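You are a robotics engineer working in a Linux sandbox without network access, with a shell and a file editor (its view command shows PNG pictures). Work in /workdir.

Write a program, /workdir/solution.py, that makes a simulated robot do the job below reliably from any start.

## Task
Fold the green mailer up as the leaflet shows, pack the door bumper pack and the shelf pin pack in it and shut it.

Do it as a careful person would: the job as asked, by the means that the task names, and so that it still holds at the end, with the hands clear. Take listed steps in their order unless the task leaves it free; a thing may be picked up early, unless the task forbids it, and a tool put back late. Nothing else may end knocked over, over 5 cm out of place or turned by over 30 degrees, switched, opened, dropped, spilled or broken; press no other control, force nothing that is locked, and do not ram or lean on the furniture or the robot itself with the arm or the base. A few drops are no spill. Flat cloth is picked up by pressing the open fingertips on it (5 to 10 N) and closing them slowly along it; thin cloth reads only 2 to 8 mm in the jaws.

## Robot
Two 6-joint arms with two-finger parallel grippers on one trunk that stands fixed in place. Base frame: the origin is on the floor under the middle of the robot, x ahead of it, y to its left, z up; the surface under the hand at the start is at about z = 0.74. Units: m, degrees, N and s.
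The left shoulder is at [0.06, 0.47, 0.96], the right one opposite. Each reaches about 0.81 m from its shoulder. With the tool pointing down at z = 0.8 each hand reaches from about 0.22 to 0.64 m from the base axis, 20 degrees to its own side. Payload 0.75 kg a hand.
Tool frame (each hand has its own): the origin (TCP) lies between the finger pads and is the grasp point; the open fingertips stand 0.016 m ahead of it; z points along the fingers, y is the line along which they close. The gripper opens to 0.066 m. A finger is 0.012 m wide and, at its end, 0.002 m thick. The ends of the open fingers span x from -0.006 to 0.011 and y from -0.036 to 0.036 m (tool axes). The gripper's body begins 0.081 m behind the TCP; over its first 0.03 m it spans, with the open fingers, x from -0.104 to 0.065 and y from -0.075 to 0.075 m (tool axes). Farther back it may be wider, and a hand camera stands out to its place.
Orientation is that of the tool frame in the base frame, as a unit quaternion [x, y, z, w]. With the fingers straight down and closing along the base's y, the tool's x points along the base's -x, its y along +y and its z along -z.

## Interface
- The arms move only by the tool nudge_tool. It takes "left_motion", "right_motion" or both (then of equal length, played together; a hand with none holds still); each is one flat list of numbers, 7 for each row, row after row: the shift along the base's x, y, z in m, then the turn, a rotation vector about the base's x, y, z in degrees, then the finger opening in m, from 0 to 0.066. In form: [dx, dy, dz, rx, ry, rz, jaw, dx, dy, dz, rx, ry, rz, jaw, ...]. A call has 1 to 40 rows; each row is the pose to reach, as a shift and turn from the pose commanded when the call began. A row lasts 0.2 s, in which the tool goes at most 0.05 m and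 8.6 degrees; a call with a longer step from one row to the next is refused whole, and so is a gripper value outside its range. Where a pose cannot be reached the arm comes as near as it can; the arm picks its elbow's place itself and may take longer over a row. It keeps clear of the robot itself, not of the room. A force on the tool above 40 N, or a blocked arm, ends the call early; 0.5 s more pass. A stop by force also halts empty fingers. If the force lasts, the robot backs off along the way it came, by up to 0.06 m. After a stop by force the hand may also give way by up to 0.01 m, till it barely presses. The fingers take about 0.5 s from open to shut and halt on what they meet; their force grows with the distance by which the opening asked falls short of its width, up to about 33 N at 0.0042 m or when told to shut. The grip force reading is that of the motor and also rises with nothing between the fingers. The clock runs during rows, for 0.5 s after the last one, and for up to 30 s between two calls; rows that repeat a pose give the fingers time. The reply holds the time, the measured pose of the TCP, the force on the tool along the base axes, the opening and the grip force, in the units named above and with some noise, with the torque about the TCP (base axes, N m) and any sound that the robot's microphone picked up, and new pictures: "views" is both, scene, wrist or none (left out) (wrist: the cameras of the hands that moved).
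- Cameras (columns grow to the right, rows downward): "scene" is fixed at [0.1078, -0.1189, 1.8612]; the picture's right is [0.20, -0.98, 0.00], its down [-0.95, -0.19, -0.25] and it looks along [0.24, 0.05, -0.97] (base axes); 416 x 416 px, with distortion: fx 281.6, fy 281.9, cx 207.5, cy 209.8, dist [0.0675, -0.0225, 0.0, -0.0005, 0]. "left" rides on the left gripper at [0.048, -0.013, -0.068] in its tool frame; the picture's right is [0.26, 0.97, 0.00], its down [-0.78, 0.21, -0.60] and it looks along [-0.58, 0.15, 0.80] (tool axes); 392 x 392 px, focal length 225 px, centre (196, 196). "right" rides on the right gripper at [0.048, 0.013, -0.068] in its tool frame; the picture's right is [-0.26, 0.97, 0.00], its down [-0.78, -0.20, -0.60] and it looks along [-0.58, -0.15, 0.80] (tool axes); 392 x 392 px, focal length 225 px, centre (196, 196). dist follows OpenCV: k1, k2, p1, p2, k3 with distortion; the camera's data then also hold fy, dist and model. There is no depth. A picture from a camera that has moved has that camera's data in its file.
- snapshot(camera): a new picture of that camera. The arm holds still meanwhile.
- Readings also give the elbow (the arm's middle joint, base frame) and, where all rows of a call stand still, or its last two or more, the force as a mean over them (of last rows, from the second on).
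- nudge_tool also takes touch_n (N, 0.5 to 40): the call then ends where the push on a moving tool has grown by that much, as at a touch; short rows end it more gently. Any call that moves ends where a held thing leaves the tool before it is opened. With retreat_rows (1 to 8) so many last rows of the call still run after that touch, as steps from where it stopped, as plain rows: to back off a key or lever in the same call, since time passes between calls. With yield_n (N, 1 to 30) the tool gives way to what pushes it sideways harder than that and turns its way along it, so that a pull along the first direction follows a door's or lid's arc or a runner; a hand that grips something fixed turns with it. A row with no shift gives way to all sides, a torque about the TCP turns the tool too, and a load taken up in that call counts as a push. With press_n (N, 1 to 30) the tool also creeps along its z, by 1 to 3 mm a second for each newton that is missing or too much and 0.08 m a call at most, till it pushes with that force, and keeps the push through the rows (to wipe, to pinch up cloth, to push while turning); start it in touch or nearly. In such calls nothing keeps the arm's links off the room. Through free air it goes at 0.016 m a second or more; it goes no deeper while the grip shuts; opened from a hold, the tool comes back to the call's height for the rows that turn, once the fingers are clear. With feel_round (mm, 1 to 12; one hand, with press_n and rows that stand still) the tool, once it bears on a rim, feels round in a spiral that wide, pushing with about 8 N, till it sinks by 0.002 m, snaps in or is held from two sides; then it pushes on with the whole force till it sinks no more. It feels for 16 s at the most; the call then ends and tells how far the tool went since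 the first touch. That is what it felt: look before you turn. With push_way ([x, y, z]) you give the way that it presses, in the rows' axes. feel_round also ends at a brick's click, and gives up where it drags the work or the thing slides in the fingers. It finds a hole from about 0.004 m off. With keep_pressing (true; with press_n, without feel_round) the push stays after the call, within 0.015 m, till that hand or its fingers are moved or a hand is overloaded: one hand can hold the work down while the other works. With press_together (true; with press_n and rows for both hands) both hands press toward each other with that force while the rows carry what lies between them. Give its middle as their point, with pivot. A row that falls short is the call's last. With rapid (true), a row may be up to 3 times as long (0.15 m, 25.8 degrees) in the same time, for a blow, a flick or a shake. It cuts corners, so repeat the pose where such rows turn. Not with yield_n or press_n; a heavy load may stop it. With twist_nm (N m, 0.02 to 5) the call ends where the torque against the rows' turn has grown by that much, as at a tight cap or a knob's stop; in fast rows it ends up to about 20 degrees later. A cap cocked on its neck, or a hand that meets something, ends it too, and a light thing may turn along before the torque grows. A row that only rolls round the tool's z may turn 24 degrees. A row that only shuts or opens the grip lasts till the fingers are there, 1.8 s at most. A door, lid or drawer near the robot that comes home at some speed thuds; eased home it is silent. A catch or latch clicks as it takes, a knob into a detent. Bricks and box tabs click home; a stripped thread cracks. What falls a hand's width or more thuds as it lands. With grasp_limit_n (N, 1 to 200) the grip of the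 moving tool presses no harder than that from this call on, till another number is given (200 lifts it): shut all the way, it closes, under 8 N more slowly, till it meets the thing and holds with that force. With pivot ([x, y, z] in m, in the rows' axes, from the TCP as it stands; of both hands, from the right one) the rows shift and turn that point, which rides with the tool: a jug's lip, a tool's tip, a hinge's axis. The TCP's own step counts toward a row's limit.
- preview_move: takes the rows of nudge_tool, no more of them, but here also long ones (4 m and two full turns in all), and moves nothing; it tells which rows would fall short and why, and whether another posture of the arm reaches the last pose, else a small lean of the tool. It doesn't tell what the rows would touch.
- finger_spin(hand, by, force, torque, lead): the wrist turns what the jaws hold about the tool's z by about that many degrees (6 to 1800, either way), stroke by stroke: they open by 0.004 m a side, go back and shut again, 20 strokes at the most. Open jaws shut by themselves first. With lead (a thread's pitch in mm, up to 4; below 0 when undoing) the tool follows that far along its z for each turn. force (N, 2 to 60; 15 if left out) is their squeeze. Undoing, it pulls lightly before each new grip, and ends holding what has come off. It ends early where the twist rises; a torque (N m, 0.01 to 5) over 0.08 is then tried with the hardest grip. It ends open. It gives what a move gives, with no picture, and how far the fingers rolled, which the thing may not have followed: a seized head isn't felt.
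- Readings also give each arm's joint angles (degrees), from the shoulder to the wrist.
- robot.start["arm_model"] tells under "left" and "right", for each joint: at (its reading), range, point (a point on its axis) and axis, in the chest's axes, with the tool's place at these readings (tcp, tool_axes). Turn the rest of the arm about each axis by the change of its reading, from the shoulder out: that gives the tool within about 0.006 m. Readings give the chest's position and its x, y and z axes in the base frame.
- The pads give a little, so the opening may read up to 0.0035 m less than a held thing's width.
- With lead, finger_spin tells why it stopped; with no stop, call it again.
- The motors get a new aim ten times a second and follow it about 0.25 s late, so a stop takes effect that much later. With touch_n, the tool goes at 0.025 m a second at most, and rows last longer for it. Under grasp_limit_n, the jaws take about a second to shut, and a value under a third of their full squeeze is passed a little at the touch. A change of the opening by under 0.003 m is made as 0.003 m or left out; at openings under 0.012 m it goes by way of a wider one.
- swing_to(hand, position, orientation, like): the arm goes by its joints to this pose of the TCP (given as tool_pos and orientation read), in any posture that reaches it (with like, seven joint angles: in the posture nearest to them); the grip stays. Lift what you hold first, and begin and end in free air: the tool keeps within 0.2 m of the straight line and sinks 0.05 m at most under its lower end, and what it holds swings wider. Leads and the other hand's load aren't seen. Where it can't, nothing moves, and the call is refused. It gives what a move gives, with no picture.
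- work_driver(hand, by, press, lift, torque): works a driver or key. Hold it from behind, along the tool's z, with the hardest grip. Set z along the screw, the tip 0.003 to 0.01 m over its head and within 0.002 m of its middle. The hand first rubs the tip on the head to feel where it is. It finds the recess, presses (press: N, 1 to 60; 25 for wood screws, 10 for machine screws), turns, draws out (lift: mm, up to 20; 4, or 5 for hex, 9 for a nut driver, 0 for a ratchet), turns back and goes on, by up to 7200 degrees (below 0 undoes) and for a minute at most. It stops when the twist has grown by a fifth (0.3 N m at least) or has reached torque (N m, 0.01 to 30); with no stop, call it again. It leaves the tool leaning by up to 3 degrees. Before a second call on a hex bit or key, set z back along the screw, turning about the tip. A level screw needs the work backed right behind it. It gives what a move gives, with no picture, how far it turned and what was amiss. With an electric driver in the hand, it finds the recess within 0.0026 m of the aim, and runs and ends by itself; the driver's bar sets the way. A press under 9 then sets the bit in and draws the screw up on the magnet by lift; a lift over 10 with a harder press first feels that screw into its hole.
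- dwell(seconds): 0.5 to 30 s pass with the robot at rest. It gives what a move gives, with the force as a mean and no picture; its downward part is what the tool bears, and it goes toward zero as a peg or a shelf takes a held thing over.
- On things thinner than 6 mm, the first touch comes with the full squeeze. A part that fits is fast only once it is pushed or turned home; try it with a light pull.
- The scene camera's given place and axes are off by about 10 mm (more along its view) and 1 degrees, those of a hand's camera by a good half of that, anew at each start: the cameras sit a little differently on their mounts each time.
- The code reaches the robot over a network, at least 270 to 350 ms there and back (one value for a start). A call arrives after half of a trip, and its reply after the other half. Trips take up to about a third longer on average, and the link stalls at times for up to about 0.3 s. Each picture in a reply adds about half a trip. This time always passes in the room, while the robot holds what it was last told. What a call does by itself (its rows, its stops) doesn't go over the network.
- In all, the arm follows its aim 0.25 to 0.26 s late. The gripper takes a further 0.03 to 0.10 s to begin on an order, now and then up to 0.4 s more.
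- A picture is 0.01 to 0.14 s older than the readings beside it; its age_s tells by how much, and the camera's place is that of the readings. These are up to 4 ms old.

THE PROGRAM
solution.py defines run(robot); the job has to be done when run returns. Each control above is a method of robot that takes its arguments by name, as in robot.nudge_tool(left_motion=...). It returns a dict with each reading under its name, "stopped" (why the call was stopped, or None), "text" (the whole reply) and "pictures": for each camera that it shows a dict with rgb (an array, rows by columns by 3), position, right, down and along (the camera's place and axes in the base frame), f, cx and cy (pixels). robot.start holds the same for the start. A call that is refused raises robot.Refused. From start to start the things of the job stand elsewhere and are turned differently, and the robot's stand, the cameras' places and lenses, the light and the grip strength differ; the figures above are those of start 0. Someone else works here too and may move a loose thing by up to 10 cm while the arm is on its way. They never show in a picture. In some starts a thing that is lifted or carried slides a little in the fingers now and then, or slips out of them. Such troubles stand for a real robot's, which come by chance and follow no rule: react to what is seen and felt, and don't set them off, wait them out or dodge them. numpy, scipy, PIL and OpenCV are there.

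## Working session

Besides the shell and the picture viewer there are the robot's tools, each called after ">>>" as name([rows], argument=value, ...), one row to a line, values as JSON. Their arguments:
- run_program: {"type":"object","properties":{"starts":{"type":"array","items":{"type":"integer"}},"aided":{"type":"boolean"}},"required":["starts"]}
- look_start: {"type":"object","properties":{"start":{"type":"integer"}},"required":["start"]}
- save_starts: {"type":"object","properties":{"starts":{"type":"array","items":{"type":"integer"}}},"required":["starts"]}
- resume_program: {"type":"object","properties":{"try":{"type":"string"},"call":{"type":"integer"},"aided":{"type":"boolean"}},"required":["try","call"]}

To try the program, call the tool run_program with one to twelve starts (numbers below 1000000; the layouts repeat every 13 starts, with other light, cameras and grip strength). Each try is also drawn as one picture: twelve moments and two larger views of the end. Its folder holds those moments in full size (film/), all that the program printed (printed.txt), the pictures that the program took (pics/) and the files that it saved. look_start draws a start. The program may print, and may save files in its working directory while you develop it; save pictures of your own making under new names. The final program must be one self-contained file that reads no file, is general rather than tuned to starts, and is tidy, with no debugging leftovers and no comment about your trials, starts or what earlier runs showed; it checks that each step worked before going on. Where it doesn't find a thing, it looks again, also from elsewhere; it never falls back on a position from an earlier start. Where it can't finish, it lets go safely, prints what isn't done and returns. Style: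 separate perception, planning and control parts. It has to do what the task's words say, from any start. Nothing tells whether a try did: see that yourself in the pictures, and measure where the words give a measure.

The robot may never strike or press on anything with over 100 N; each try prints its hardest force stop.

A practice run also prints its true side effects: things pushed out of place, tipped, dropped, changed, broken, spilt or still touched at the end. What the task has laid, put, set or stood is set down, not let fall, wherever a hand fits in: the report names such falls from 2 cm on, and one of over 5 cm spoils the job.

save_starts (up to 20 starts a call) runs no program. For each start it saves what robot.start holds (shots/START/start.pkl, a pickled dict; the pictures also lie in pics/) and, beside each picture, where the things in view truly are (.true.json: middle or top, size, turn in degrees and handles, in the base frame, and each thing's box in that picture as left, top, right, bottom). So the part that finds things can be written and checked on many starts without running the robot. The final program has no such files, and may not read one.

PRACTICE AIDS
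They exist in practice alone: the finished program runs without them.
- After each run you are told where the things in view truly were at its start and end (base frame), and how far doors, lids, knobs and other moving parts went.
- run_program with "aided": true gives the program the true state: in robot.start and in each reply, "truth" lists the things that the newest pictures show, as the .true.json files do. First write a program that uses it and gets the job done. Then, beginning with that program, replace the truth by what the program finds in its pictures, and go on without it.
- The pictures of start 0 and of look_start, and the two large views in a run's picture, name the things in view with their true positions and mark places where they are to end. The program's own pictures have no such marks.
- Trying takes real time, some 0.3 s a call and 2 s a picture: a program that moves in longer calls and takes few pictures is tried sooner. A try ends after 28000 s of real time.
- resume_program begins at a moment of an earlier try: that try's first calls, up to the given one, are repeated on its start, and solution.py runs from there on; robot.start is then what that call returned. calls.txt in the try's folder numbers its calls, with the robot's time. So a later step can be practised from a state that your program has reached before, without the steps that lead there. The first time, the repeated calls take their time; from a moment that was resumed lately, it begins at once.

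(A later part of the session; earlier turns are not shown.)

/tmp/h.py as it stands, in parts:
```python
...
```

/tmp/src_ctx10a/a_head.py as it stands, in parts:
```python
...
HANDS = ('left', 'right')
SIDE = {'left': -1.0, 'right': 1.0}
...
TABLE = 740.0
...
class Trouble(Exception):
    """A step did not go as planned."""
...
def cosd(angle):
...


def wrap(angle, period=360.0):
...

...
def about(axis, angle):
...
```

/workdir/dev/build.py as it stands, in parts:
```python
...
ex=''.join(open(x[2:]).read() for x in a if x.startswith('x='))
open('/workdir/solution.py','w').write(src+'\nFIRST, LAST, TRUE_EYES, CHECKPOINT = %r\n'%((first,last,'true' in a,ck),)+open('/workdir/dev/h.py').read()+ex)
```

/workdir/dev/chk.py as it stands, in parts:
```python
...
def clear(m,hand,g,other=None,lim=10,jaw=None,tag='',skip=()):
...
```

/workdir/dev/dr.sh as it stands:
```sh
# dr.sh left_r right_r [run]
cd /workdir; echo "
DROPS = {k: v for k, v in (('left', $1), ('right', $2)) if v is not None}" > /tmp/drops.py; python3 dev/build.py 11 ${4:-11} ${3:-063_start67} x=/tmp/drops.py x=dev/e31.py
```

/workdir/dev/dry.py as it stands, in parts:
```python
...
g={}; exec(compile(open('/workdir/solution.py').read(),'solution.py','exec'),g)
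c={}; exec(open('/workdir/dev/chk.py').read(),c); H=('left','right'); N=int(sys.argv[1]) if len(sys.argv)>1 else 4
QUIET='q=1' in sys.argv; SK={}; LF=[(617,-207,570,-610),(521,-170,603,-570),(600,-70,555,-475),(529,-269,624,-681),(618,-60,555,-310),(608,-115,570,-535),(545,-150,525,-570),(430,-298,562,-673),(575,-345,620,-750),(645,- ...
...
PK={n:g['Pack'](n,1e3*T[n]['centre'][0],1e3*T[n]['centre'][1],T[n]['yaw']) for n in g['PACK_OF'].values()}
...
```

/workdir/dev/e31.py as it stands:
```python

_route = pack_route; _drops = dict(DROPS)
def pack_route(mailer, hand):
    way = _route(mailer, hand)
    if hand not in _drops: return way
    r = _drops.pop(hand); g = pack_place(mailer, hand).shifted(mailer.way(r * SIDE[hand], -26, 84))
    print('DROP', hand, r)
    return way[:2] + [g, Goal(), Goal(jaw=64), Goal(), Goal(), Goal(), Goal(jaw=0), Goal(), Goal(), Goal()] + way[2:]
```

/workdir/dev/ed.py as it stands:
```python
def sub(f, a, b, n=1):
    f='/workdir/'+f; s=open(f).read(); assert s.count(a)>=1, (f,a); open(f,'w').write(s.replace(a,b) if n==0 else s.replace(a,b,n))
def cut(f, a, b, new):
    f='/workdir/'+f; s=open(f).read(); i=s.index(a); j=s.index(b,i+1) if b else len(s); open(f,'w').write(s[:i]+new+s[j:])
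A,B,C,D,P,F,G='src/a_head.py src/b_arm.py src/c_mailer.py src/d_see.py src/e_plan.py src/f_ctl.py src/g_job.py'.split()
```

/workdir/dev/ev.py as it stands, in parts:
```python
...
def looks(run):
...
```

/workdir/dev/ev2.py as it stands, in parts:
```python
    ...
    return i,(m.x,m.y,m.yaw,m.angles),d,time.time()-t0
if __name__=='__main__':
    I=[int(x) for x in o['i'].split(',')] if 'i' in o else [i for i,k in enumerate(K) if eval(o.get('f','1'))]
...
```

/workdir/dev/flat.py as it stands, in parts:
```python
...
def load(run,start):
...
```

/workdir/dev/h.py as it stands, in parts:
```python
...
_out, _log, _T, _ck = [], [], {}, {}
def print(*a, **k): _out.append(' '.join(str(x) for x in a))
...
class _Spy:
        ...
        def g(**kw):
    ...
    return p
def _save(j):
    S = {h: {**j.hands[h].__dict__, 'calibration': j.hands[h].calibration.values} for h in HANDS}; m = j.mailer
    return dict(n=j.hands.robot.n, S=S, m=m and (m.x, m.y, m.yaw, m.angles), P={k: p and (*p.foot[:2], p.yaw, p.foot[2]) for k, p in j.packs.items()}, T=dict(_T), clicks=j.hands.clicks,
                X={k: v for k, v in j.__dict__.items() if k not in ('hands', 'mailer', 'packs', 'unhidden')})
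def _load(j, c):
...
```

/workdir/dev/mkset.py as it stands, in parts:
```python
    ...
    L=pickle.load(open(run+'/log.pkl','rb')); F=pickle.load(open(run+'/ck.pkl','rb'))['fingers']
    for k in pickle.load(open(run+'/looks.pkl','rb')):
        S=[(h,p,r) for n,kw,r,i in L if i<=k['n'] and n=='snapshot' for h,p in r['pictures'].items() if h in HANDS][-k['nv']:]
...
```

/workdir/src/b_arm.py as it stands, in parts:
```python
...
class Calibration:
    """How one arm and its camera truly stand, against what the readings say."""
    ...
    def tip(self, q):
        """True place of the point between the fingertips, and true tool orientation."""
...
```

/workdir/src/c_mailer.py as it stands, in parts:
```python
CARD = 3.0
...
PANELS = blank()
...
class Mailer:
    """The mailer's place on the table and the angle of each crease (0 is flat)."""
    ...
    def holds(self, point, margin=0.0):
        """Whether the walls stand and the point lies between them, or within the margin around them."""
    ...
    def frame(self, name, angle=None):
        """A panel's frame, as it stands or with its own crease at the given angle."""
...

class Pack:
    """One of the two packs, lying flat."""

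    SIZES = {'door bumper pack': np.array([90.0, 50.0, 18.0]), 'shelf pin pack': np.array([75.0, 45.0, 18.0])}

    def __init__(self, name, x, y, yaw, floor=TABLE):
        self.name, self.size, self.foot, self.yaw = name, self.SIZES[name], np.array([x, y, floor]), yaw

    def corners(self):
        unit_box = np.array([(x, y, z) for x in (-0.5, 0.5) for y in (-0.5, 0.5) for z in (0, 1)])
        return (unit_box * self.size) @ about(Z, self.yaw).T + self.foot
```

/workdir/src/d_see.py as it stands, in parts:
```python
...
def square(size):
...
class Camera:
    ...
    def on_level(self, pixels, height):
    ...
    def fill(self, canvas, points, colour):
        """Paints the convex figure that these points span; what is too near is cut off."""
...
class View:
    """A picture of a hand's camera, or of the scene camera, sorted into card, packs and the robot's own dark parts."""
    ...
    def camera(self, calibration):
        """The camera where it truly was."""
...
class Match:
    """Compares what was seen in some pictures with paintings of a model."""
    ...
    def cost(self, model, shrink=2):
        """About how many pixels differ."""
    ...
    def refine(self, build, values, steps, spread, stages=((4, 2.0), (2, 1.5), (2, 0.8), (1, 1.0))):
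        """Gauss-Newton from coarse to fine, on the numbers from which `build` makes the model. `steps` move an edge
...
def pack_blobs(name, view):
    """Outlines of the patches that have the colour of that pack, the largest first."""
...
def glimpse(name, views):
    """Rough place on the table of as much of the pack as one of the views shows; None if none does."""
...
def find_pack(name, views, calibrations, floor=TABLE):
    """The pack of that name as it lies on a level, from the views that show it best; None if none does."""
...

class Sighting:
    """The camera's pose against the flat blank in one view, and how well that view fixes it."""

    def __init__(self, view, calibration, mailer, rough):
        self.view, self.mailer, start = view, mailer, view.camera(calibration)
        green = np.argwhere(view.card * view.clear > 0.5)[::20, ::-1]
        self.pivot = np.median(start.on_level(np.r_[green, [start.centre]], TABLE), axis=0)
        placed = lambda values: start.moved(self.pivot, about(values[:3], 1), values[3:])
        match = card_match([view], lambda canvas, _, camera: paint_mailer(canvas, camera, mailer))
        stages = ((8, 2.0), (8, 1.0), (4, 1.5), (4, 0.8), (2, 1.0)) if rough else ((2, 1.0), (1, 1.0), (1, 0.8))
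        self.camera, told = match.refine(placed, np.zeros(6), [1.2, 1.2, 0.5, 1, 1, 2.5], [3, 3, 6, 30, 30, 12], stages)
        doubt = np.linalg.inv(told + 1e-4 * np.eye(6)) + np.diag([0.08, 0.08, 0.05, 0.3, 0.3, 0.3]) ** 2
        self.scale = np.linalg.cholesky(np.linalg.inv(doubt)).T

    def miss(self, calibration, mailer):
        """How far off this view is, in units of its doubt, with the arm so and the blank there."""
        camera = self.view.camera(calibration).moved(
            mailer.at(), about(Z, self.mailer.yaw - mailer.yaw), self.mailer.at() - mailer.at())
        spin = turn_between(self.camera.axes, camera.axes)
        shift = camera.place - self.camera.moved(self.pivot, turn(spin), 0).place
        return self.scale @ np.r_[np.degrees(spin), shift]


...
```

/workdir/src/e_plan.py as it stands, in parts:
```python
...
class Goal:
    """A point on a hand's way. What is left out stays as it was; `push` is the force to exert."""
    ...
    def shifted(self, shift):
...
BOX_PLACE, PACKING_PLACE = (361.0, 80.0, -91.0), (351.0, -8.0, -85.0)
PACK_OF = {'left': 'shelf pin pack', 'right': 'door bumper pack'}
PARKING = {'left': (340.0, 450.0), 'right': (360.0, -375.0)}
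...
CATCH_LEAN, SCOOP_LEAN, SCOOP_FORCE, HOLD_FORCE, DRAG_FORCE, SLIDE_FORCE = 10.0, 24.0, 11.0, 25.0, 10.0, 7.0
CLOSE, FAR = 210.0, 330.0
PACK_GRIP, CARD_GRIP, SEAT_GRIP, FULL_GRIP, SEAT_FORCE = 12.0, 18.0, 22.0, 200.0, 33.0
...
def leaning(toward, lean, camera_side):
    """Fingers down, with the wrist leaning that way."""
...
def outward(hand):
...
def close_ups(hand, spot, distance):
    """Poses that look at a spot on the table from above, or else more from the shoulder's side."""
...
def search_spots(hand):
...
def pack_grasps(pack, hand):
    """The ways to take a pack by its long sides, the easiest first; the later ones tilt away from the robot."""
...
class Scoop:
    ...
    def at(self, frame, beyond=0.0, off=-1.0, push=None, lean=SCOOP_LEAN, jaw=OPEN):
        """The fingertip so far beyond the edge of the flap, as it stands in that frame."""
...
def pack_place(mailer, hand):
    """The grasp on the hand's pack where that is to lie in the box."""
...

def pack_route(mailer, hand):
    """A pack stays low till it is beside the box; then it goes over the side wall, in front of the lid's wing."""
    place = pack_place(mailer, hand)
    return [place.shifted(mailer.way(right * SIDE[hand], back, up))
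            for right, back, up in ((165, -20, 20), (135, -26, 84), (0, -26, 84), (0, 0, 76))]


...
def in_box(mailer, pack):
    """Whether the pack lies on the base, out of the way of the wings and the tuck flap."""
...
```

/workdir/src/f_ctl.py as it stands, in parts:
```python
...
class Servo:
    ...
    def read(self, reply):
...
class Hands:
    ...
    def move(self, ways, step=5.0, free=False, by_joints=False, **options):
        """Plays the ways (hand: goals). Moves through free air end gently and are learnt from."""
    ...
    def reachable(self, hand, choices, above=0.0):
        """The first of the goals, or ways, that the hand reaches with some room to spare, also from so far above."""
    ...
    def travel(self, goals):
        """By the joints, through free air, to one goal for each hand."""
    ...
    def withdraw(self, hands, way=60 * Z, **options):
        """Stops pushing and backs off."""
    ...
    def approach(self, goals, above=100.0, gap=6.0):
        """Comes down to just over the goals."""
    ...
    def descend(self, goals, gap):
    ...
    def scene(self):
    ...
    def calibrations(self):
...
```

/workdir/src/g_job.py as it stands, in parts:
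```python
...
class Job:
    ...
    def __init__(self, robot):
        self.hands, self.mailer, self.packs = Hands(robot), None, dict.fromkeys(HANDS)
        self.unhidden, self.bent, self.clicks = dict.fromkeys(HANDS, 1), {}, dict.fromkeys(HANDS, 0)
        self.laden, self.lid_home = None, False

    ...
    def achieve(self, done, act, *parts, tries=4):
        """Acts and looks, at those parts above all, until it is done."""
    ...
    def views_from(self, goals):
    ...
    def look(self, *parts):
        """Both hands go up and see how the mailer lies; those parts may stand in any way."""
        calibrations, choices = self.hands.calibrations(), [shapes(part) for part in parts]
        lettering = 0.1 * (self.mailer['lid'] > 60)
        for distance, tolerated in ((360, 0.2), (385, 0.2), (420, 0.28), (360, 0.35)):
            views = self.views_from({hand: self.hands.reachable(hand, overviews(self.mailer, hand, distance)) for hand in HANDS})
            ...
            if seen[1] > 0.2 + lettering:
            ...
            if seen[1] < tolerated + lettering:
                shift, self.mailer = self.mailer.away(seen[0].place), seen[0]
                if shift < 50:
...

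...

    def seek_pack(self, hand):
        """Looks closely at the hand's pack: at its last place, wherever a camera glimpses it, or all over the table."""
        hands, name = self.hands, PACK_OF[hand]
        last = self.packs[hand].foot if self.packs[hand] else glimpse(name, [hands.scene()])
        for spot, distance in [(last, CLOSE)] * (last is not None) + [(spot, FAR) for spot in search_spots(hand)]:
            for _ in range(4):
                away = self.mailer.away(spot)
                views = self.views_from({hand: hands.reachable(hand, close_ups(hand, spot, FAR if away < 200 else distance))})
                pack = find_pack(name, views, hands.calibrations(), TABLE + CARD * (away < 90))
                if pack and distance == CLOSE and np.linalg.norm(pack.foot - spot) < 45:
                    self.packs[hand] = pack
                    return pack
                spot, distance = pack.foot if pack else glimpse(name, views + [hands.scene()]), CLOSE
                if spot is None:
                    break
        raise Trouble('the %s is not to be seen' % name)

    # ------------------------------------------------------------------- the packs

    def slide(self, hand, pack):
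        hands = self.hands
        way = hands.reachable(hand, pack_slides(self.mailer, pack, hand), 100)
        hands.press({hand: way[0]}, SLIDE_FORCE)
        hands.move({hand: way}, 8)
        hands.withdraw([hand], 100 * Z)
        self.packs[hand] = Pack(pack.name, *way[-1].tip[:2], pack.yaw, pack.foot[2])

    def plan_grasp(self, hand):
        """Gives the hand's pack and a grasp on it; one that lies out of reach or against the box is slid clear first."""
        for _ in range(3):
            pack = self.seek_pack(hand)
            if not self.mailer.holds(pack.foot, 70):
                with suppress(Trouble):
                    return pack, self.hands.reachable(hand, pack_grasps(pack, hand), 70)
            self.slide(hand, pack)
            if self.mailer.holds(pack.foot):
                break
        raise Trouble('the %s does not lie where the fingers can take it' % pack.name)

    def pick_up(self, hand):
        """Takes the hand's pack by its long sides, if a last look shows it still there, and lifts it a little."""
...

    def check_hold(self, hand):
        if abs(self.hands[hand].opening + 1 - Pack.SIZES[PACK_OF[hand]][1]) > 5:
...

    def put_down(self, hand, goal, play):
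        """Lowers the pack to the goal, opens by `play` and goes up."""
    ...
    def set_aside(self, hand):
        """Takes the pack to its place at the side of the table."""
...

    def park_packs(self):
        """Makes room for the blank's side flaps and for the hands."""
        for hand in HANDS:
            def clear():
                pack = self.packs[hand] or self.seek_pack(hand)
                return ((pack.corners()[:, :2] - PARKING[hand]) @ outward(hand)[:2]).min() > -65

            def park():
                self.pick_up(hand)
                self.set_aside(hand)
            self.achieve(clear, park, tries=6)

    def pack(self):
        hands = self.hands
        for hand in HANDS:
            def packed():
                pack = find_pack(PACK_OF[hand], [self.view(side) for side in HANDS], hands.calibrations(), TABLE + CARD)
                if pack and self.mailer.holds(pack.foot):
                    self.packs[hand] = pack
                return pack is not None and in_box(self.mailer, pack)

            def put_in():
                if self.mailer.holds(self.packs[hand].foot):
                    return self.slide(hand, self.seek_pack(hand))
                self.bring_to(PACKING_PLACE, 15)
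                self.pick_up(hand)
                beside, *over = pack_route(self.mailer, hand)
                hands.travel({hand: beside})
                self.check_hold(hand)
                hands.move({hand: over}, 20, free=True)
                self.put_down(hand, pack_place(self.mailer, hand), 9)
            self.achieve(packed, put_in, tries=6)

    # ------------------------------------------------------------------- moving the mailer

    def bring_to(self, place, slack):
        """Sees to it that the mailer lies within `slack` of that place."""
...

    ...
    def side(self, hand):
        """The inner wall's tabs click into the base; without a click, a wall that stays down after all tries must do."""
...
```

View /workdir/v/m.png

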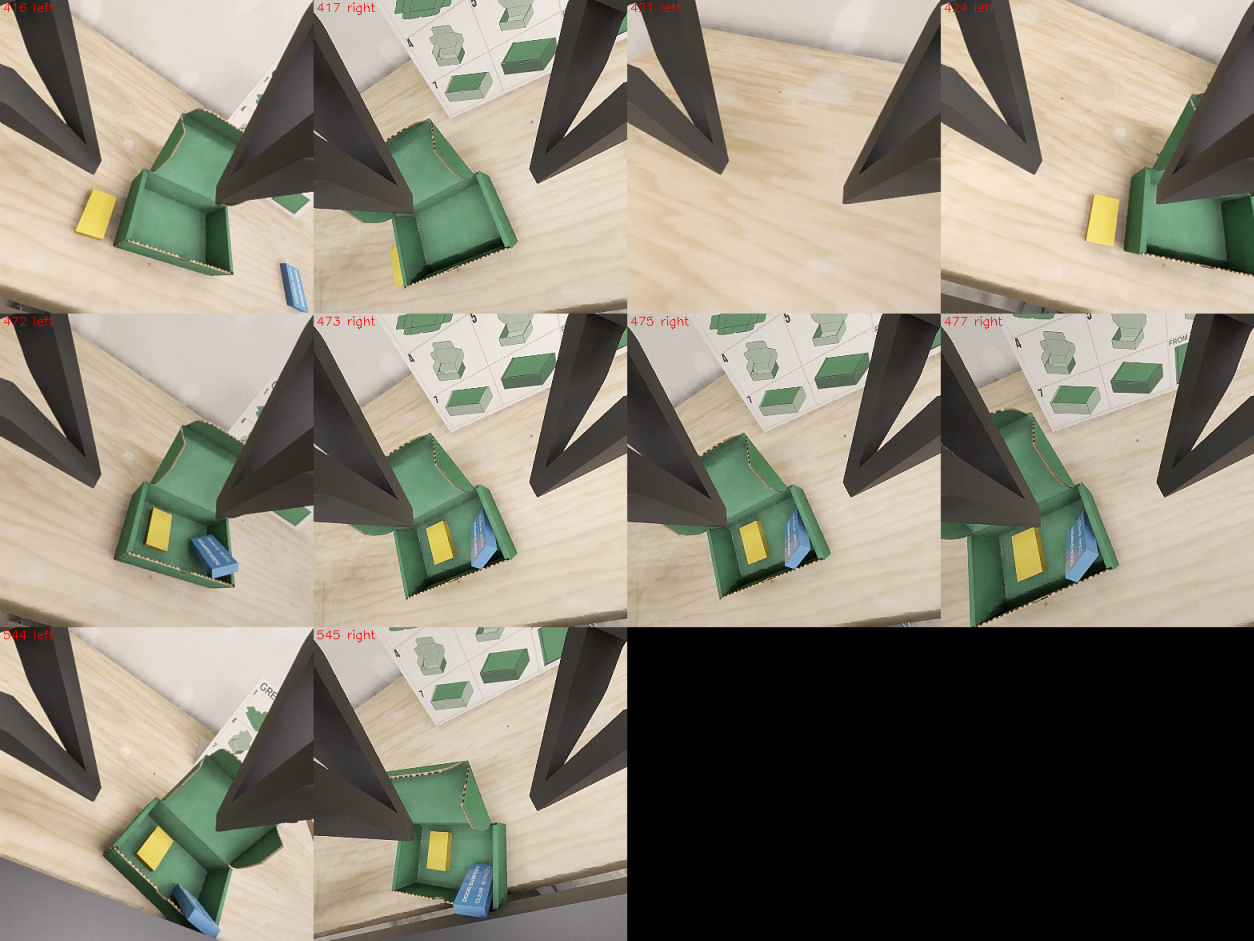

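```bash
cd /workdir && cp -r src /tmp/src_before_fallen && python3 - <<'EOF'
exec(open('/workdir/dev/ed.py').read())
cut(C,'class Pack:','@@END@@','') if False else None
s=open('/workdir/src/c_mailer.py').read()
i=s.index('class Pack:')
s=s[:i]+'''class Pack:
    """One of the two packs; unless it is pitched or rolled, it lies flat with its underside at `foot`."""

    SIZES = {'door bumper pack': np.array([90.0, 50.0, 18.0]), 'shelf pin pack': np.array([75.0, 45.0, 18.0])}

    def __init__(self, name, x, y, yaw, floor=TABLE, pitch=0.0, roll=0.0):
        self.name, self.size, self.foot, self.yaw = name, self.SIZES[name], np.array([x, y, floor]), yaw
        self.axes = about(Z, yaw) @ about(Y, pitch) @ about(X, roll)
        self.flat = abs(self.axes[2, 2]) > cosd(15)

    def corners(self):
        box = np.array(list(product((-0.5, 0.5), repeat=3))) * self.size
        return box @ self.axes.T + self.foot + self.size[2] / 2 * Z

    def top(self):
        """The middle of its highest face, edge or corner."""
        corners = self.corners()
        return corners[corners[:, 2] > corners[:, 2].max() - 10].mean(0)


'''
open('/workdir/src/c_mailer.py','w').write(s)
sub(D,'''class Sighting:''','''def unscreened(view, camera, mailer, point):
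    """The part of a view in which neither the robot nor the mailer can hide a thing at that point."""
    canvas = view.clear.copy()
    for name in PANELS:
        panel = mailer.frame(name)
        if np.prod((np.array([camera.place, point]) - panel.origin) @ panel.normal) < 0:
            camera.fill(canvas, mailer.corners(name), 0)
    return cv2.erode(canvas, square(5))


def find_fallen(name, views, calibrations, mailer):
    """The pack of that name, however it lies in, on or by the box; None unless two of the views show it."""
    shown = [(view, view.camera(calibrations[view.hand]), cv2.fillConvexPoly(np.zeros_like(view.card), blob, 1))
             for view in views for blob in pack_blobs(name, view)[:1] if cv2.contourArea(blob) > 60]
    if len(shown) < 2:
        return None
    _, cameras, seen = zip(*shown)
    rays = np.array([[camera.on_level(np.argwhere(mask).mean(0)[None, ::-1], height)[0] for _, camera, mask in shown]
                     for height in TABLE + np.arange(9, 80, 2)])
    x, y, z = middle = rays[rays.var(1).sum(1).argmin()].mean(0)
    weights = [np.maximum(unscreened(view, camera, mailer, middle), mask) for view, camera, mask in shown]
    match = Match(seen, weights, lambda canvas, i, pack: cameras[i].fill(canvas, pack.corners(), 255))
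    build, floor = lambda values: Pack(name, *values), TABLE + CARD * mailer.holds(middle)

    def best(starts, steps):
        starts = sorted(starts, key=lambda values: match.cost(build(values), 4))[:4]
        return min((match.refine(build, start, steps, np.multiply(steps, 20))[0] for start in starts), key=match.cost)
    level = best([(x, y, yaw, floor) for yaw in range(0, 180, 15)], [1, 1, 2, 0.1])
    tilted = best([(x, y, yaw, z - 9, pitch, roll) for yaw, pitch, roll in product(range(-90, 90, 22), repeat=3)],
                  [1, 1, 2, 1, 2, 3])
    print('   fallen', np.round([match.cost(level), match.cost(tilted), np.sum(seen)]))
    return tilted if match.cost(tilted) < 0.6 * match.cost(level) - 0.05 * np.sum(seen) else level


class Sighting:''')
EOF
cat dev/chk.py | head -30; cat dev/packset.py | head -40
```

```text
# offline clearance checker and wire-frame drawing
import glob
for f in sorted(glob.glob('/workdir/src/[a-f]_*.py')): exec(compile(open(f).read(), f, 'exec'))
np.set_printoptions(precision=1, suppress=True, linewidth=200)
def _box(x0,x1,y0,y1,z0,z1): return np.array([[x,y,z] for z in (z0,z1) for x,y in ((x0,y0),(x1,y0),(x1,y1),(x0,y1))],float)
def hand_parts(hand,jaw):
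    P={}
    for s,n in ((1,'+'),(-1,'-')):
        j=jaw/2
        def sec(z):
            t=-z/68; return [[x,s*y,z] for x,y in ((-6-26*t,j+4*t),(6+16*t,j+4*t),(6+16*t,j+2+24*t),(-6-26*t,j+2+24*t))]
        P['tip'+n]=np.array(sec(0)+sec(-15)); P['fing'+n]=np.array(sec(-15)+sec(-68)); P['carr'+n]=_box(-25,15,s*(j+4),s*(j+24),-68,-97)
    y=13*SIDE[hand]
    P['rail']=_box(-30,12,-76,76,-97,-121); P['cam']=_box(30,62,y-13,y+13,-86,-111); P['d405']=_box(-104,-30,-21,21,-111,-156); P['body']=_box(-35,28,-32,32,-121,-235)
    return P
def _samp(b,n=7):
    t=np.linspace(0,1,n); a,c,d=[g.ravel()[:,None] for g in np.meshgrid(t,t,t)]
    f=lambda q:(q[0]*(1-a)+q[1]*a)*(1-c)+(q[3]*(1-a)+q[2]*a)*c
    return f(b[:4])*(1-d)+f(b[4:])*d
def cloud(hand,g,jaw=None):
    jaw=g.jaw if g.jaw is not None else jaw or 0
    return {k:_samp(b,11 if k in('rail','body','d405') else 7)@g.axes.T+g.tip for k,b in hand_parts(hand,jaw).items()}
def pdist(m,name,P):
    f=m.frame(name); o=PANELS[name].outline; d=P-f.origin; q=np.c_[d@f.out,d@f.along]; w=d@f.normal
    a=o; b=np.roll(o,-1,0); e=b-a; t=np.clip(((q[:,None]-a)*e).sum(2)/(e*e).sum(1),0,1); ed=np.linalg.norm(q[:,None]-a-t[...,None]*e,axis=2).min(1)
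    with np.errstate(all='ignore'):
        ins=(((a[:,1]>q[:,1:])!=(b[:,1]>q[:,1:]))&(q[:,:1]<a[:,0]+(q[:,1:]-a[:,1])*e[:,0]/e[:,1])).sum(1)%2==1
    return np.hypot(np.where(ins,0,ed),w)-1.5
def clear(m,hand,g,other=None,lim=10,jaw=None,tag='',skip=()):
    C=cloud(hand,g,jaw); out=[]
# packset.py OUT RUNS: pictures in which a pack was looked for, with its true pose
import sys,glob,pickle,re,numpy as np
S=[]
for run in sys.argv[2:]:
  for d in sorted(glob.glob('/workdir/runs/%s*'%run)):
    L={n:(k,kw,r) for k,kw,r,n in pickle.load(open(d+'/log.pkl','rb'))}; CK=pickle.load(open(d+'/ck.pkl','rb'))
    for l in open(d+'/out.txt'):
        m=re.match(r'(\d+) PACK (\w+)',l)
        if not m: continue
        n=int(m[1]); name={'door':'door bumper pack','shelf':'shelf pin pack'}[m[2]]
        k,kw,r=L[n]
        if k!='snapshot' or kw['camera']=='scene': continue
        T={t['name']:t for t in r['truth']}
        if name not in T: continue
        c=pickle.loads(CK[max((x for x in CK if isinstance(x,str) and x[0]=='c' and int(x[1:])<n),key=lambda x:int(x[1:]))]); h=kw['camera']
        mv=max(i for i in L if i<n and L[i][0]!='snapshot')
        S.append(dict(run=d.split('/')[-1],n=n,name=name,hand=h,pic=r['pictures'][h],reply={k:v for k,v in L[mv][2].items() if k not in('pictures','truth')},cal=c['S'][h]['calibration'],gauge=c['X'].get('gauge'),true=T[name],U=CK['fingers'][h]))
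pickle.dump(S,open(sys.argv[1],'wb')); print(len(S))
```

```bash
cd /workdir && cat > dev/evf.py <<'EOF'
# evf.py RUNS: find_fallen on the overview pairs of step 11
import sys,glob,pickle,re,time,numpy as np
from multiprocessing import Pool
exec(open('/workdir/dev/chk.py').read())
def one(d):
    import io,contextlib; o=io.StringIO()
    with contextlib.redirect_stdout(o):
        L={n:(k,kw,r) for k,kw,r,n in pickle.load(open(d+'/log.pkl','rb'))}; CK=pickle.load(open(d+'/ck.pkl','rb')); looks=pickle.load(open(d+'/looks.pkl','rb'))
        if 11 not in CK: return ''
        a=pickle.loads(CK[11])['n']; b=pickle.loads(CK[12])['n'] if 12 in CK else 9999; g=pickle.loads(CK[11])['X']['gauge']
        for k in looks:
            if not(a<k['n']<=b and k['nv']==2): continue
            V=[];T={}
            for n,q in zip((k['n']-1,k['n']),k['q']):
                h=L[n][1]['camera']; v=View(L[n][2]['pictures'][h],h,q); v.clear*=CK['fingers'][h]; V.append(v); T.update({t['name']:t for t in L[n][2]['truth']})
            m=Mailer(*k['true']); cal={h:Calibration(h,c) for h,c in k['cal'].items()}
            for name in Pack.SIZES:
                if name not in T: continue
                c=1e3*np.array(T[name]['centre']); c[:2]+=np.array(g[1][:2])-g[0][:2]
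                if not m.holds(c,110): continue
                t=time.time(); p=find_fallen(name,V,cal,m)
                print(d.split('/')[-1][:11],k['n'],name[:5],'true',np.array([m.right,m.back,Z])@(c-m.at()),T[name]['yaw'],T[name].get('tilt'),'| err',p and (p.foot+9*Z-c,round(p.yaw),round(np.degrees(np.arccos(abs(p.axes[2,2])))),in_box(m,p)),'%.1fs'%(time.time()-t))
    return re.sub(r'   fallen (.*)\n(.*)',r'\2 \1',o.getvalue())
if __name__=='__main__':
    cv2.setNumThreads(1)
    for s in Pool(4).imap(one,[d for r in sys.argv[1:] for d in sorted(glob.glob('/workdir/runs/%s*'%r))]): print(s,end='')
EOF
nproc; OMP_NUM_THREADS=1 timeout 570 python3 dev/evf.py 069 063_start5 063_start68 | cut -c1-170
```

```text
2
069_start67 448 shelf true [-36.    6.1  12. ] -176.0 180 | err (array([ 2.1, -1.2,  0.9]), 5, 0, np.True_) 1.4s [  90.   84. 2951.]
069_start67 473 door  true [ 68.  -18.8  49. ] 6.0 52 | err (array([ 0.2, -0.5,  2.5]), 11, 48, np.False_) 1.5s [1264.   81. 3882.]
069_start67 473 shelf true [-36.    6.1  12. ] -176.0 180 | err (array([ 2.1, -1.2,  0.9]), 5, 0, np.True_) 1.3s [  95.   85. 2952.]
069_start67 486 door  true [ 68.8 -23.8  50. ] 2.0 54 | err (array([0.7, 0.5, 2. ]), 7, 50, np.False_) 0.8s [1486.   94. 4602.]
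069_start67 486 shelf true [-36.5   6.6  12. ] 180.0 180 | err (array([ 1.9, -1.6,  0.6]), 180, 0, np.True_) 0.6s [ 100.   98. 3140.]
069_start67 499 door  true [ 67.9 -37.7  44. ] -2.0 52 | err (array([2.5, 1.4, 1.7]), 2, 48, np.False_) 0.6s [1650.   57. 4507.]
069_start67 499 shelf true [-37.9   6.   12. ] 175.0 180 | err (array([ 2.3, -2.3,  0.8]), 175, 0, np.True_) 0.6s [  93.   86. 3145.]
069_start67 512 door  true [ 66.8 -44.6  46. ] -10.0 58 | err (array([2. , 2.2, 2.6]), 0, 53, np.False_) 0.7s [1470.   68. 4154.]
069_start67 512 shelf true [-37.3   6.7  12. ] 168.0 180 | err (array([ 1.4, -1.8,  0.5]), -11, 0, np.True_) 0.6s [  76.   75. 2995.]
069_start67 525 door  true [ 67.7 -46.2  47. ] -18.0 61 | err (array([2.5, 2.2, 4. ]), -4, 55, np.False_) 0.7s [1236.   49. 4207.]
069_start67 525 shelf true [-38.    6.6  12. ] 161.0 180 | err (array([ 1.7, -2.2,  0.7]), 162, 0, np.True_) 0.7s [  80.   62. 2969.]
069_start67 543 door  true [ 63.2 -43.6  46. ] -15.0 58 | err (array([ 2. , -0.1,  2.6]), -8, 53, np.False_) 0.7s [1330.   97. 4518.]
069_start67 543 shelf true [-38.    7.1  12. ] 160.0 180 | err (array([ 2. , -2.2,  0.2]), 160, 0, np.True_) 0.6s [ 102.   79. 2954.]
063_start53 481 shelf true [-30.    9.4  12. ] 5.0 0 | err (array([-2.3,  0.8,  3.1]), 5, 0, np.True_) 1.5s [ 146.  138. 3202.]
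063_start53 502 door  true [33.6  2.6 12. ] 5.0 0 | err (array([-2.6,  0.7,  3.1]), 5, 0, np.True_) 1.4s [ 119.   81. 4008.]
063_start53 502 shelf true [-30.    9.4  12. ] 5.0 0 | err (array([-2. ,  0.5,  3.2]), 5, 0, np.True_) 1.5s [ 150.  155. 3161.]
063_start59 424 shelf true [-35.1   6.7  12. ] -176.0 0 | err (array([-2.2, -2.2,  2.5]), 5, 0, np.True_) 1.4s [ 116.  109. 2990.]
063_start59 445 door  true [33.1  6.7 12. ] 5.0 0 | err (array([-2.5, -1.8,  3.3]), 5, 0, np.True_) 1.4s [ 139.  121. 3784.]
063_start59 445 shelf true [-35.1   6.7  12. ] -176.0 0 | err (array([-1.9, -2.1,  2.3]), 185, 0, np.True_) 1.3s [ 122.  125. 2968.]
063_start68 442 shelf true [-33.6   6.3  12. ] 4.0 0 | err (array([-0.1,  0.5,  2.7]), 4, 0, np.True_) 1.4s [ 136.  109. 3036.]
063_start68 463 door  true [35.4  2.7 12. ] -175.0 0 | err (array([-1.2,  1.4,  2.3]), 5, 0, np.True_) 1.5s [  76.   44. 3715.]
063_start68 463 shelf true [-33.6   6.3  12. ] 4.0 0 | err (array([-0.6, -0.4,  4.4]), 4, 0, np.True_) 1.3s [ 121.  122. 3072.]
```

```bash
cd /workdir && python3 - <<'EOF'
exec(open('/workdir/dev/ed.py').read())
cut(D,"    build, floor = lambda values: Pack(name, *values), TABLE + CARD * mailer.holds(middle)","class Sighting:",'''
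    def best(starts, steps, *floor):
        build = lambda values: Pack(name, *values, *floor)
        starts = sorted(starts, key=lambda values: match.cost(build(values), 4))[:4]
        return min((match.refine(build, start, steps, np.multiply(steps, 20))[0] for start in starts), key=match.cost)
    level = best([(x, y, yaw) for yaw in range(0, 180, 15)], [1, 1, 2], TABLE + CARD * mailer.holds(middle))
    tilted = best([(x, y, yaw, z - 9, pitch, roll) for yaw, pitch, roll in product(range(-90, 90, 22), repeat=3)],
                  [1, 1, 2, 1, 2, 3])
    return tilted if match.cost(tilted) < 0.6 * match.cost(level) - 0.05 * np.sum(seen) else level


''')
s=open('/workdir/src/e_plan.py').read(); i=s.index('def pack_route')
s=s[:i]+'''def pack_route(mailer, pack, hand):
    """A pack stays low till it is beside the box; then it goes over the side wall, just in front of the lid's wing."""
    place = pack_place(mailer, hand)
    back = min(((mailer.corners(hand + ' wing') - place.tip) @ mailer.back).min() - pack.size[0] / 2 - 17, 0)
    stages = [(165, back, 20)] * (not on_rim(pack)) + [(135, back, 84), (0, back, 84), (0, 0, 76)]
    return [place.shifted(mailer.way(right * SIDE[hand], back, up)) for right, back, up in stages]


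def on_rim(pack):
    return pack.flat and pack.foot[2] > TABLE + 45


def pack_slides(mailer, pack, hand):
    """Ways on which shut fingers on a pack's top slide it or tip it flat. In the box, a flat one goes to its place and
    any other toward the far end; outside, it goes toward the table's side."""
    top = pack.top()
    if mailer.holds(pack.foot):
        end = pack_place(mailer, hand).tip if pack.flat else mailer.at(-40 * np.sign((top - mailer.at()) @ mailer.right))
        way, choices = (end - top) * (1, 1, 0), [leaning(unit((mailer.at(0, -150) - top) * (1, 1, 0)), 15, mailer.back)]
    else:
        way = 110 * unit(np.r_[PARKING[hand], top[2]] - top)
        choices = [leaning(toward, lean, camera) for camera in (-X, outward(hand), -outward(hand))
                   for toward in (unit(way), X) for lean in (20, 30, 40)]
    push = SLIDE_FORCE * (0.5 * unit(way) - Z) * (1 if pack.flat else 0.5)
    return [[Goal(top, axes, 0), Goal(push=push * Z), Goal(top + way, axes, push=push)] for axes in choices]


def in_box(mailer, pack, hand):
    """Whether the pack lies under the lid, clear of the wings and the tuck flap; the first one leaves room for the other."""
    right, back, up = np.array([mailer.right, mailer.back, Z]) @ (pack.corners() - mailer.at()).T
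    return (-86 < right.min() and right.max() < (10 if hand == HANDS[0] else 86)
            and -54 < back.min() and back.max() < 68 and up.max() < 58)


'''
open('/workdir/src/e_plan.py','w').write(s)
sub(G,"self.laden, self.lid_home = None, False","self.views, self.laden, self.lid_home = [], None, False")
sub(G,"shift, self.mailer = self.mailer.away(seen[0].place), seen[0]","shift, self.mailer, self.views = self.mailer.away(seen[0].place), seen[0], views")
cut(G,"    def seek_pack(self, hand):","    def check_hold(self, hand):",'''    def seek_pack(self, hand):
        """Looks closely at the hand's pack: at its last place, wherever a camera glimpses it, or all over the table."""
        hands, name = self.hands, PACK_OF[hand]
        last = self.packs[hand].foot if self.packs[hand] else glimpse(name, [hands.scene()])
        for spot, distance in [(last, CLOSE)] * (last is not None) + [(spot, FAR) for spot in search_spots(hand)]:
            for _ in range(4):
                away = self.mailer.away(spot)
                views = self.views_from({hand: hands.reachable(hand, close_ups(hand, spot, FAR if away < 200 else distance))})
                pack = (self.mailer.holds(spot, 110) and find_fallen(name, views + self.views, hands.calibrations(), self.mailer)
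                        or find_pack(name, views, hands.calibrations(), TABLE + CARD * (away < 90)))
                if pack and distance == CLOSE and np.linalg.norm(pack.foot - spot) < 45:
                    self.packs[hand] = pack
                    return pack
                spot, distance = pack.foot if pack else glimpse(name, views + [hands.scene()]), CLOSE
                if spot is None:
                    break
        raise Trouble('the %s is not to be seen' % name)

    # ------------------------------------------------------------------- the packs

    def slide(self, hand, pack):
        hands = self.hands
        start, press, end = hands.reachable(hand, pack_slides(self.mailer, pack, hand), 100)
        hands.approach({hand: start})
        hands.move({hand: [start, press]}, 3)
        hands.move({hand: [end]}, 7)
        hands.withdraw([hand], 100 * Z)
        self.packs[hand] = Pack(pack.name, *end.tip[:2], pack.yaw)

    def pick_up(self, hand):
        """Takes the hand's pack by its long sides and lifts it a little. One that is out of reach, not flat, or in or
        against the box is slid instead. Gives whether the hand has it."""
        hands, pack, grasp = self.hands, self.seek_pack(hand), None
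        if on_rim(pack) or pack.flat and not self.mailer.holds(pack.foot, 70):
            with suppress(Trouble):
                grasp = hands.reachable(hand, pack_grasps(pack, hand), 70)
        if grasp is None:
            self.slide(hand, pack)
            return False
        now = find_pack(pack.name, self.views_from({hand: grasp.shifted(70 * Z)}), hands.calibrations(), pack.foot[2])
        if now is None or np.linalg.norm(now.foot - pack.foot) > 12 or abs(wrap(now.yaw - pack.yaw, 180)) > 15:
            raise Trouble('the %s is no longer where it was' % pack.name)
        hands.descend({hand: grasp}, 18)
        hands.move({hand: [grasp]}, 6, free=True)
        hands.move({hand: [Goal(jaw=0)] + [Goal()] * 5}, grasp_limit_n=PACK_GRIP)
        self.laden = hand
        self.check_hold(hand)
        hands.move({hand: [Goal(grasp.tip + 16 * Z)]}, 8)
        return True

''')
cut(G,"    def park_packs(self):","    # ------------------------------------------------------------------- moving the mailer",'''    def park_packs(self):
        """Makes room for the blank's side flaps and for the hands."""
        for hand in HANDS:
            def clear():
                pack = self.packs[hand] or self.seek_pack(hand)
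                return ((pack.corners()[:, :2] - PARKING[hand]) @ outward(hand)[:2]).min() > -65

            def park():
                if self.pick_up(hand):
                    self.set_aside(hand)
            self.achieve(clear, park, tries=8)

    def pack(self):
        for hand in HANDS:
            self.achieve(lambda: self.is_packed(hand), lambda: self.put_in(hand), tries=9)

    def is_packed(self, hand):
        pack = find_fallen(PACK_OF[hand], self.views, self.hands.calibrations(), self.mailer)
        if pack and self.mailer.holds(pack.foot, 110):
            self.packs[hand] = pack
        return pack is not None and in_box(self.mailer, pack, hand)

    def put_in(self, hand):
        self.bring_to(PACKING_PLACE, 25)
        if self.pick_up(hand):
            beside, *over = pack_route(self.mailer, self.packs[hand], hand)
            self.hands.travel({hand: beside})
            self.check_hold(hand)
            self.hands.move({hand: over}, 20, free=True)
            self.put_down(hand, pack_place(self.mailer, hand), 9)

''')
EOF
grep -n "def cut" -A6 dev/ed.py; grep -n "class Sighting" -B3 -A3 src/d_see.py; grep -n "def check_hold" src/g_job.py; grep -n "moving the mailer" src/g_job.py; sed -n 1,60p dev/dry.py
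```

```text
3:def cut(f, a, b, new):
4-    f='/workdir/'+f; s=open(f).read(); i=s.index(a); j=s.index(b,i+1) if b else len(s); open(f,'w').write(s[:i]+new+s[j:])
5-A,B,C,D,P,F,G='src/a_head.py src/b_arm.py src/c_mailer.py src/d_see.py src/e_plan.py src/f_ctl.py src/g_job.py'.split()
308-    return tilted if match.cost(tilted) < 0.6 * match.cost(level) - 0.05 * np.sum(seen) else level
309-
310-
311:class Sighting:
312-    """The camera's pose against the flat blank in one view, and how well that view fixes it."""
313-
314-    def __init__(self, view, calibration, mailer, rough):
150:    def check_hold(self, hand):
203:    # ------------------------------------------------------------------- moving the mailer
# dry run: a robot with play that checks the rows and the clearances; eyes return what is expected
import sys,pickle,numpy as np
from scipy.spatial import cKDTree
from scipy.spatial.transform import Rotation as Rot
g={}; exec(compile(open('/workdir/solution.py').read(),'solution.py','exec'),g)
c={}; exec(open('/workdir/dev/chk.py').read(),c); H=('left','right'); N=int(sys.argv[1]) if len(sys.argv)>1 else 4
QUIET='q=1' in sys.argv; SK={}; LF=[(617,-207,570,-610),(521,-170,603,-570),(600,-70,555,-475),(529,-269,624,-681),(618,-60,555,-310),(608,-115,570,-535),(545,-150,525,-570),(430,-298,562,-673),(575,-345,620,-750),(645,-330,570,-730),(662,-90,668,-500),(640,-230,590,-630),(491,-233,557,-620)]
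def skin(h,jaw):
    k=(h,round(jaw/4)*4)
    if k not in SK:
        out,names=[],[]
        for n,b in c['hand_parts'](h,k[1]).items():
            m=7 if n in('rail','body','d405','fing+','fing-') else 3; t=np.linspace(0,1,m); e=sum((x.ravel()%1==0)*1 for x in np.meshgrid(t,t,t)); P=c['_samp'](b,m)[e>=2]; out.append(P); names+=[n.strip('+-')]*len(P)
        SK[k]=np.vstack(out),np.array(names)
    return SK[k]
class Fake:
    class Refused(Exception): pass
    dry=True
    def __init__(s,n):
        s.start=pickle.load(open(f'/workdir/shots/{n}/start.pkl','rb')); s.r=dict(s.start); s.n=0
    def attach(s,j):
        s.goal={}; pl=j.hands._play
        def play(rows,o): s.rows=rows; return pl(rows,o)
        j.hands._play=play
        s.j=j; s.q={h:j.hands[h].q for h in H}; s.p={}; s.R={}; s.jaw={h:j.hands[h].jaw for h in H}
        for h in H: s.p[h],s.R[h]=j.hands[h].command; s.put(h)
        s.off={h:j.hands[h].model[12:].copy() for h in H}
    def put(s,h):
        q=s.q[h]; p,R=g['forward'](h,q); s.r[h+'_tool_pos']=list(p/1e3); s.r[h+'_joint angles']=list(np.insert(np.degrees(q),2,0)); s.r[h+'_opening']=s.jaw[h]/1e3
    def check(s,W):
        P={}; m=s.j.mailer; m=getattr(s.j,'shape',None) or m
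        def w(k,d,lim):
            if d<lim: W[k]=min(W.get(k,99),d)
        for h in H:
            tip,R=s.j.hands[h].calibration.tip(s.goal[h]); S,nm=skin(h,s.jaw[h]); A=P[h]=S@R.T+tip; hi=~np.isin(nm,['tip','fing'])
            w(h[0]+'/table',A[hi,2].min()-740,10); w(h[0]+'/PLATE',np.hypot(np.maximum(A[:,0]-160,0),np.maximum(A[:,2]-830,0)).min(),24)
            hh=A[:,2]-740; yy=A[:,1]-.15*hh; z=(yy<-40)&(hh<275)
            if z.any(): w(h[0]+'/HULL',(np.interp(yy,[-673,-298,-233,-170,-150,-60],[530,430,485,521,545,612])+.57*hh-A[:,0])[z].min(),12)
            a,b=np.array(LF[N],float).reshape(2,2); e=(b-a)/np.linalg.norm(b-a); nn=np.array([-e[1],e[0]]); t=(A[:,:2]-a)@e; d=((A[:,:2]-a)@nn-.58*hh)*.865
            w(h[0]+'/LEAFLET',np.sqrt(np.maximum(-t,0)**2+np.maximum(t-410,0)**2+np.minimum(d,0)**2+np.maximum(hh-265,0)**2).min(),25)
            w(h[0]+'/elbow',np.degrees(s.q[h][2]),30); w(h[0]+'/elbow5',np.degrees(s.q[h][4]),19); w(h[0]+'/elbowHI',np.degrees(g['JOINT_HIGH']-s.q[h]).min(),7); w(h[0]+'/roll',180-np.degrees(np.abs(s.q[h][[3,5]]).max()),20)
            if getattr(s,'held',0)==h:
                L,Wd,Ht=g['Pack'].SIZES[g['PACK_OF'][h]]; K=np.array([(x,y,z) for x in np.linspace(-L/2,L/2,7) for y in (-Wd/2,0,Wd/2) for z in (-5,13)]); xa=g['unit'](R[:,0]*(1,1,0)); K=tip+K[:,:1]*xa+K[:,1:2]*R[:,1]+K[:,2:]*g['Z']
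                for n in g['PANELS']:
                    if n!='base': w('PACK/'+g['AB'](n),c['pdist'](m,n,K).min(),12)
            if m is not None and A[:,2].min()<1010 and not QUIET:
                for n in g['PANELS']:
                    if n=='base' or m.corners(n)[:,2].max()<748: continue
                    d=c['pdist'](m,n,A); i=np.where(hi,d-6,d).argmin(); w('%s.%s/%s'%(h[0],nm[i],g['AB'](n)),d[i],10 if hi[i] else 3)
        w('HANDS',cKDTree(P['left']).query(P['right'],distance_upper_bound=60)[0].min(),30)
    def nudge_tool(s,**kw):
        s.r=dict(s.r); s.n+=1; D=np.radians([.17,.72,.43,.25,.2,.2]); M={h:np.array(kw[h+'_motion']).reshape(-1,7) for h in H if h+'_motion' in kw}; W={}; end={}
        for h,m in M.items():
            mm=np.r_[np.zeros((1,7)),m]; dd=np.linalg.norm(np.diff(mm[:,:3],axis=0),axis=1).max(); assert dd<=.05,dd; assert 0<=m[:,6].min() and m[:,6].max()<=.066,m[:,6]
            rr=Rot.from_rotvec(mm[:,3:6],degrees=True); a=np.degrees((rr[1:]*rr[:-1].inv()).magnitude()).max(); assert a<=8.6,a
        for i in range(len(m)):
            for h,m in M.items():
                p=s.p[h]+1e3*m[i,:3]; R=Rot.from_rotvec(m[i,3:6],degrees=True).as_matrix()@s.R[h]; end[h]=p,R
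                q=g['inverse'](h,p+s.off[h][:3],R@g['turn'](s.off[h][3:]),s.q[h]); q=q+g['weight_sag'](h,q); sv=s.j.hands[h]
                s.q[h]=np.clip(s.q[h],q-D,q+D); s.jaw[h]=1e3*m[i,6]
```

```bash
cd /workdir && sed -n 60,120p dev/dry.py | cut -c1-330
```

```text
                s.q[h]=np.clip(s.q[h],q-D,q+D); s.jaw[h]=1e3*m[i,6]
                if s.rows[h][i][4].any(): s.q[h]=s.rows[h][i][1]
            for h in H: s.goal[h]=s.rows[h][i][1] if h in M else s.j.hands[h].aim
            if i%2==0 or i==len(m)-1: s.check(W)
        for h in M:
            s.p[h],s.R[h]=end[h]; s.put(h)
            if s.jaw[h]==0: s.r[h+'_opening']=.0083 if any(f.name in ('squeeze','seat') for f in __import__('traceback').extract_stack()) else .0018
            if s.jaw[h]==0 and kw.get('grasp_limit_n',200)==12: s.held=h
            if s.jaw[h]>0 and getattr(s,'held',0)==h: s.held=None
            if getattr(s,'held',0)==h: s.r[h+'_opening']=(44 if h=='left' else 49)/1e3
        if QUIET: W={k:v for k,v in W.items() if '.' not in k}
        if W and set(W)!=getattr(s,'W',0):
            s.W=set(W)
            import traceback; fr=[f for f in traceback.extract_stack() if f.filename=='solution.py' and (hasattr(g['Job'],f.name) or f.name=='_exp')]
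            g['print']('  ',s.n,'>'.join(f.name for f in fr if f.name!='achieve'),fr[-1].line[:50] if fr[-1].line and not QUIET else '','::',' '.join('%s %.0f'%kv for kv in W.items()))
        s.r['time']+=.2*len(m)+.9; s.r['text']=''; s.r['stopped']=None; s.r['heard']='click, click' if any(f.name=='seat' for f in __import__('traceback').extract_stack()) and 'grasp_limit_n' not in kw else ''
        return s.r
    def snapshot(s,camera): return s.start
    def dwell(s,seconds): s.r['time']+=seconds; return s.r
f=Fake(N); T={t['name']:t for t in __import__('json').load(open(f'/workdir/shots/{N}/pics/000_scene.true.json'))} if 0 else None
class V:
    def __init__(s,p,h=None,q=None): s.hand=h; s.clear=1
g['View']=V; g['beside_fingers']=lambda v:1
o=dict(a.split('=') for a in sys.argv[2:] if '=' in a); OFF=np.array(eval(o.get('off','0,0,0')),float)
g['find_blank']=lambda *a:g['Mailer'](*c['TP'][N])
g['calibrate']=lambda v,m:({h:g['Calibration'](h) for h in H},m,np.zeros(14))
import json
T={t['name']:t for k in ('scene','left','right') for t in (lambda d:d if isinstance(d,list) else d.get('things',[]))(json.load(open(f'/workdir/shots/{N}/pics/000_{k}.true.json')))}
PK={n:g['Pack'](n,1e3*T[n]['centre'][0],1e3*T[n]['centre'][1],T[n]['yaw']) for n in g['PACK_OF'].values()}
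g['find_pack']=lambda name,*a,**k:PK[name]
pd=g['Job'].put_down
def put_down(s,hand,goal,play):
    pd(s,hand,goal,play); n=g['PACK_OF'][hand]; x=goal.axes[:,0]; PK[n]=g['Pack'](n,*goal.tip[:2],np.degrees(np.arctan2(x[1],x[0])))
g['Job'].put_down=put_down
def fake_track(views,cals,m,choices=(),drift=15):
    if len(views)==1: return m.folded({n:20 for ch in choices for n in ch[0]}),.1
    for P in (g['WALL_PLACE'],g['LID_PLACE'],g['BOX_PLACE'],g['PACKING_PLACE']):
        if m.off(P)<1e-6: m=m.placed(*(P+OFF))
    return m,.1
g['track']=fake_track
g['run'](f); print('\n'.join(l[-420:] if 'File' in l else l[:int(o.get('w',210))] for l in g['_out'] if not (QUIET and l.startswith('==')))); print('dry',f.n,'calls',round(f.r['time']),'s')
```

```bash
cd /workdir && python3 - <<'EOF'
exec(open('/workdir/dev/ed.py').read())
sub('dev/dry.py',"g['find_pack']=lambda name,*a,**k:PK[name]","g['find_pack']=g['find_fallen']=lambda name,*a,**k:PK[name]")
sub('dev/h.py',"not in ('hands', 'mailer', 'packs', 'unhidden')","not in ('hands', 'mailer', 'packs', 'unhidden', 'views')")
sub('dev/h.py',"def _save(j):","""_find_fallen = find_fallen
def find_fallen(name, views, cals, m):
    p = _find_fallen(name, views, cals, m); t = _T.get(name); M = np.array([m.right, m.back, Z])
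    if t and (p or m.holds(1e3 * np.array(t['centre']), 110)): print(_job.hands.robot.n, 'FALLEN%d' % len(views), name[:5], 'true', np.round(M @ (1e3 * np.array(t['centre']) - m.at())), round(t['yaw'] - m.yaw - 90), t.get('tilt'), 'seen', p and (np.round(M @ (p.foot + 9 * Z - m.at())), round(np.degrees(np.arccos(abs(p.axes[2, 2])))), 'top', np.round(M @ (p.top() - m.at()))))
    return p
def _save(j):""")
sub('dev/e31.py',"def pack_route(mailer, hand):\n    way = _route(mailer, hand)","def pack_route(mailer, pack, hand):\n    way = _route(mailer, pack, hand)")
sub('dev/e31.py',"g = pack_place(mailer, hand).shifted(mailer.way(r * SIDE[hand], -26, 84))","r, v = r if isinstance(r, tuple) else (r, 0); g = way[2].shifted(mailer.way(r * SIDE[hand], v))")
sub(P,"""        way, choices = (end - top) * (1, 1, 0), [leaning(unit((mailer.at(0, -150) - top) * (1, 1, 0)), 15, mailer.back)]
""","""        way = (end - top) * (1, 1, 0)
        choices = [leaning(unit((mailer.at(right * SIDE[hand], -150) - top) * (1, 1, 0)), 15, mailer.back) for right in (0, 200)]
""")
EOF
python3 dev/build.py 0 12 && timeout 560 python3 dev/dry.py 7 q=1 | tail; sh dev/dr.sh 55 "(45,-14)"
```

```text
   5 survey>views_from  :: r/LEAFLET 19
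   41 place_blank>bring_to>drag  :: r/elbowHI 5
   125 ears>push_ears  :: r/LEAFLET 19
   126 ears>push_ears  :: r/HULL 10 r/LEAFLET 16 r/elbow5 18
   275 pack>put_in>pick_up  :: r/LEAFLET 22
dry 302 calls 1220 s
resume 063_start67 call 382
```

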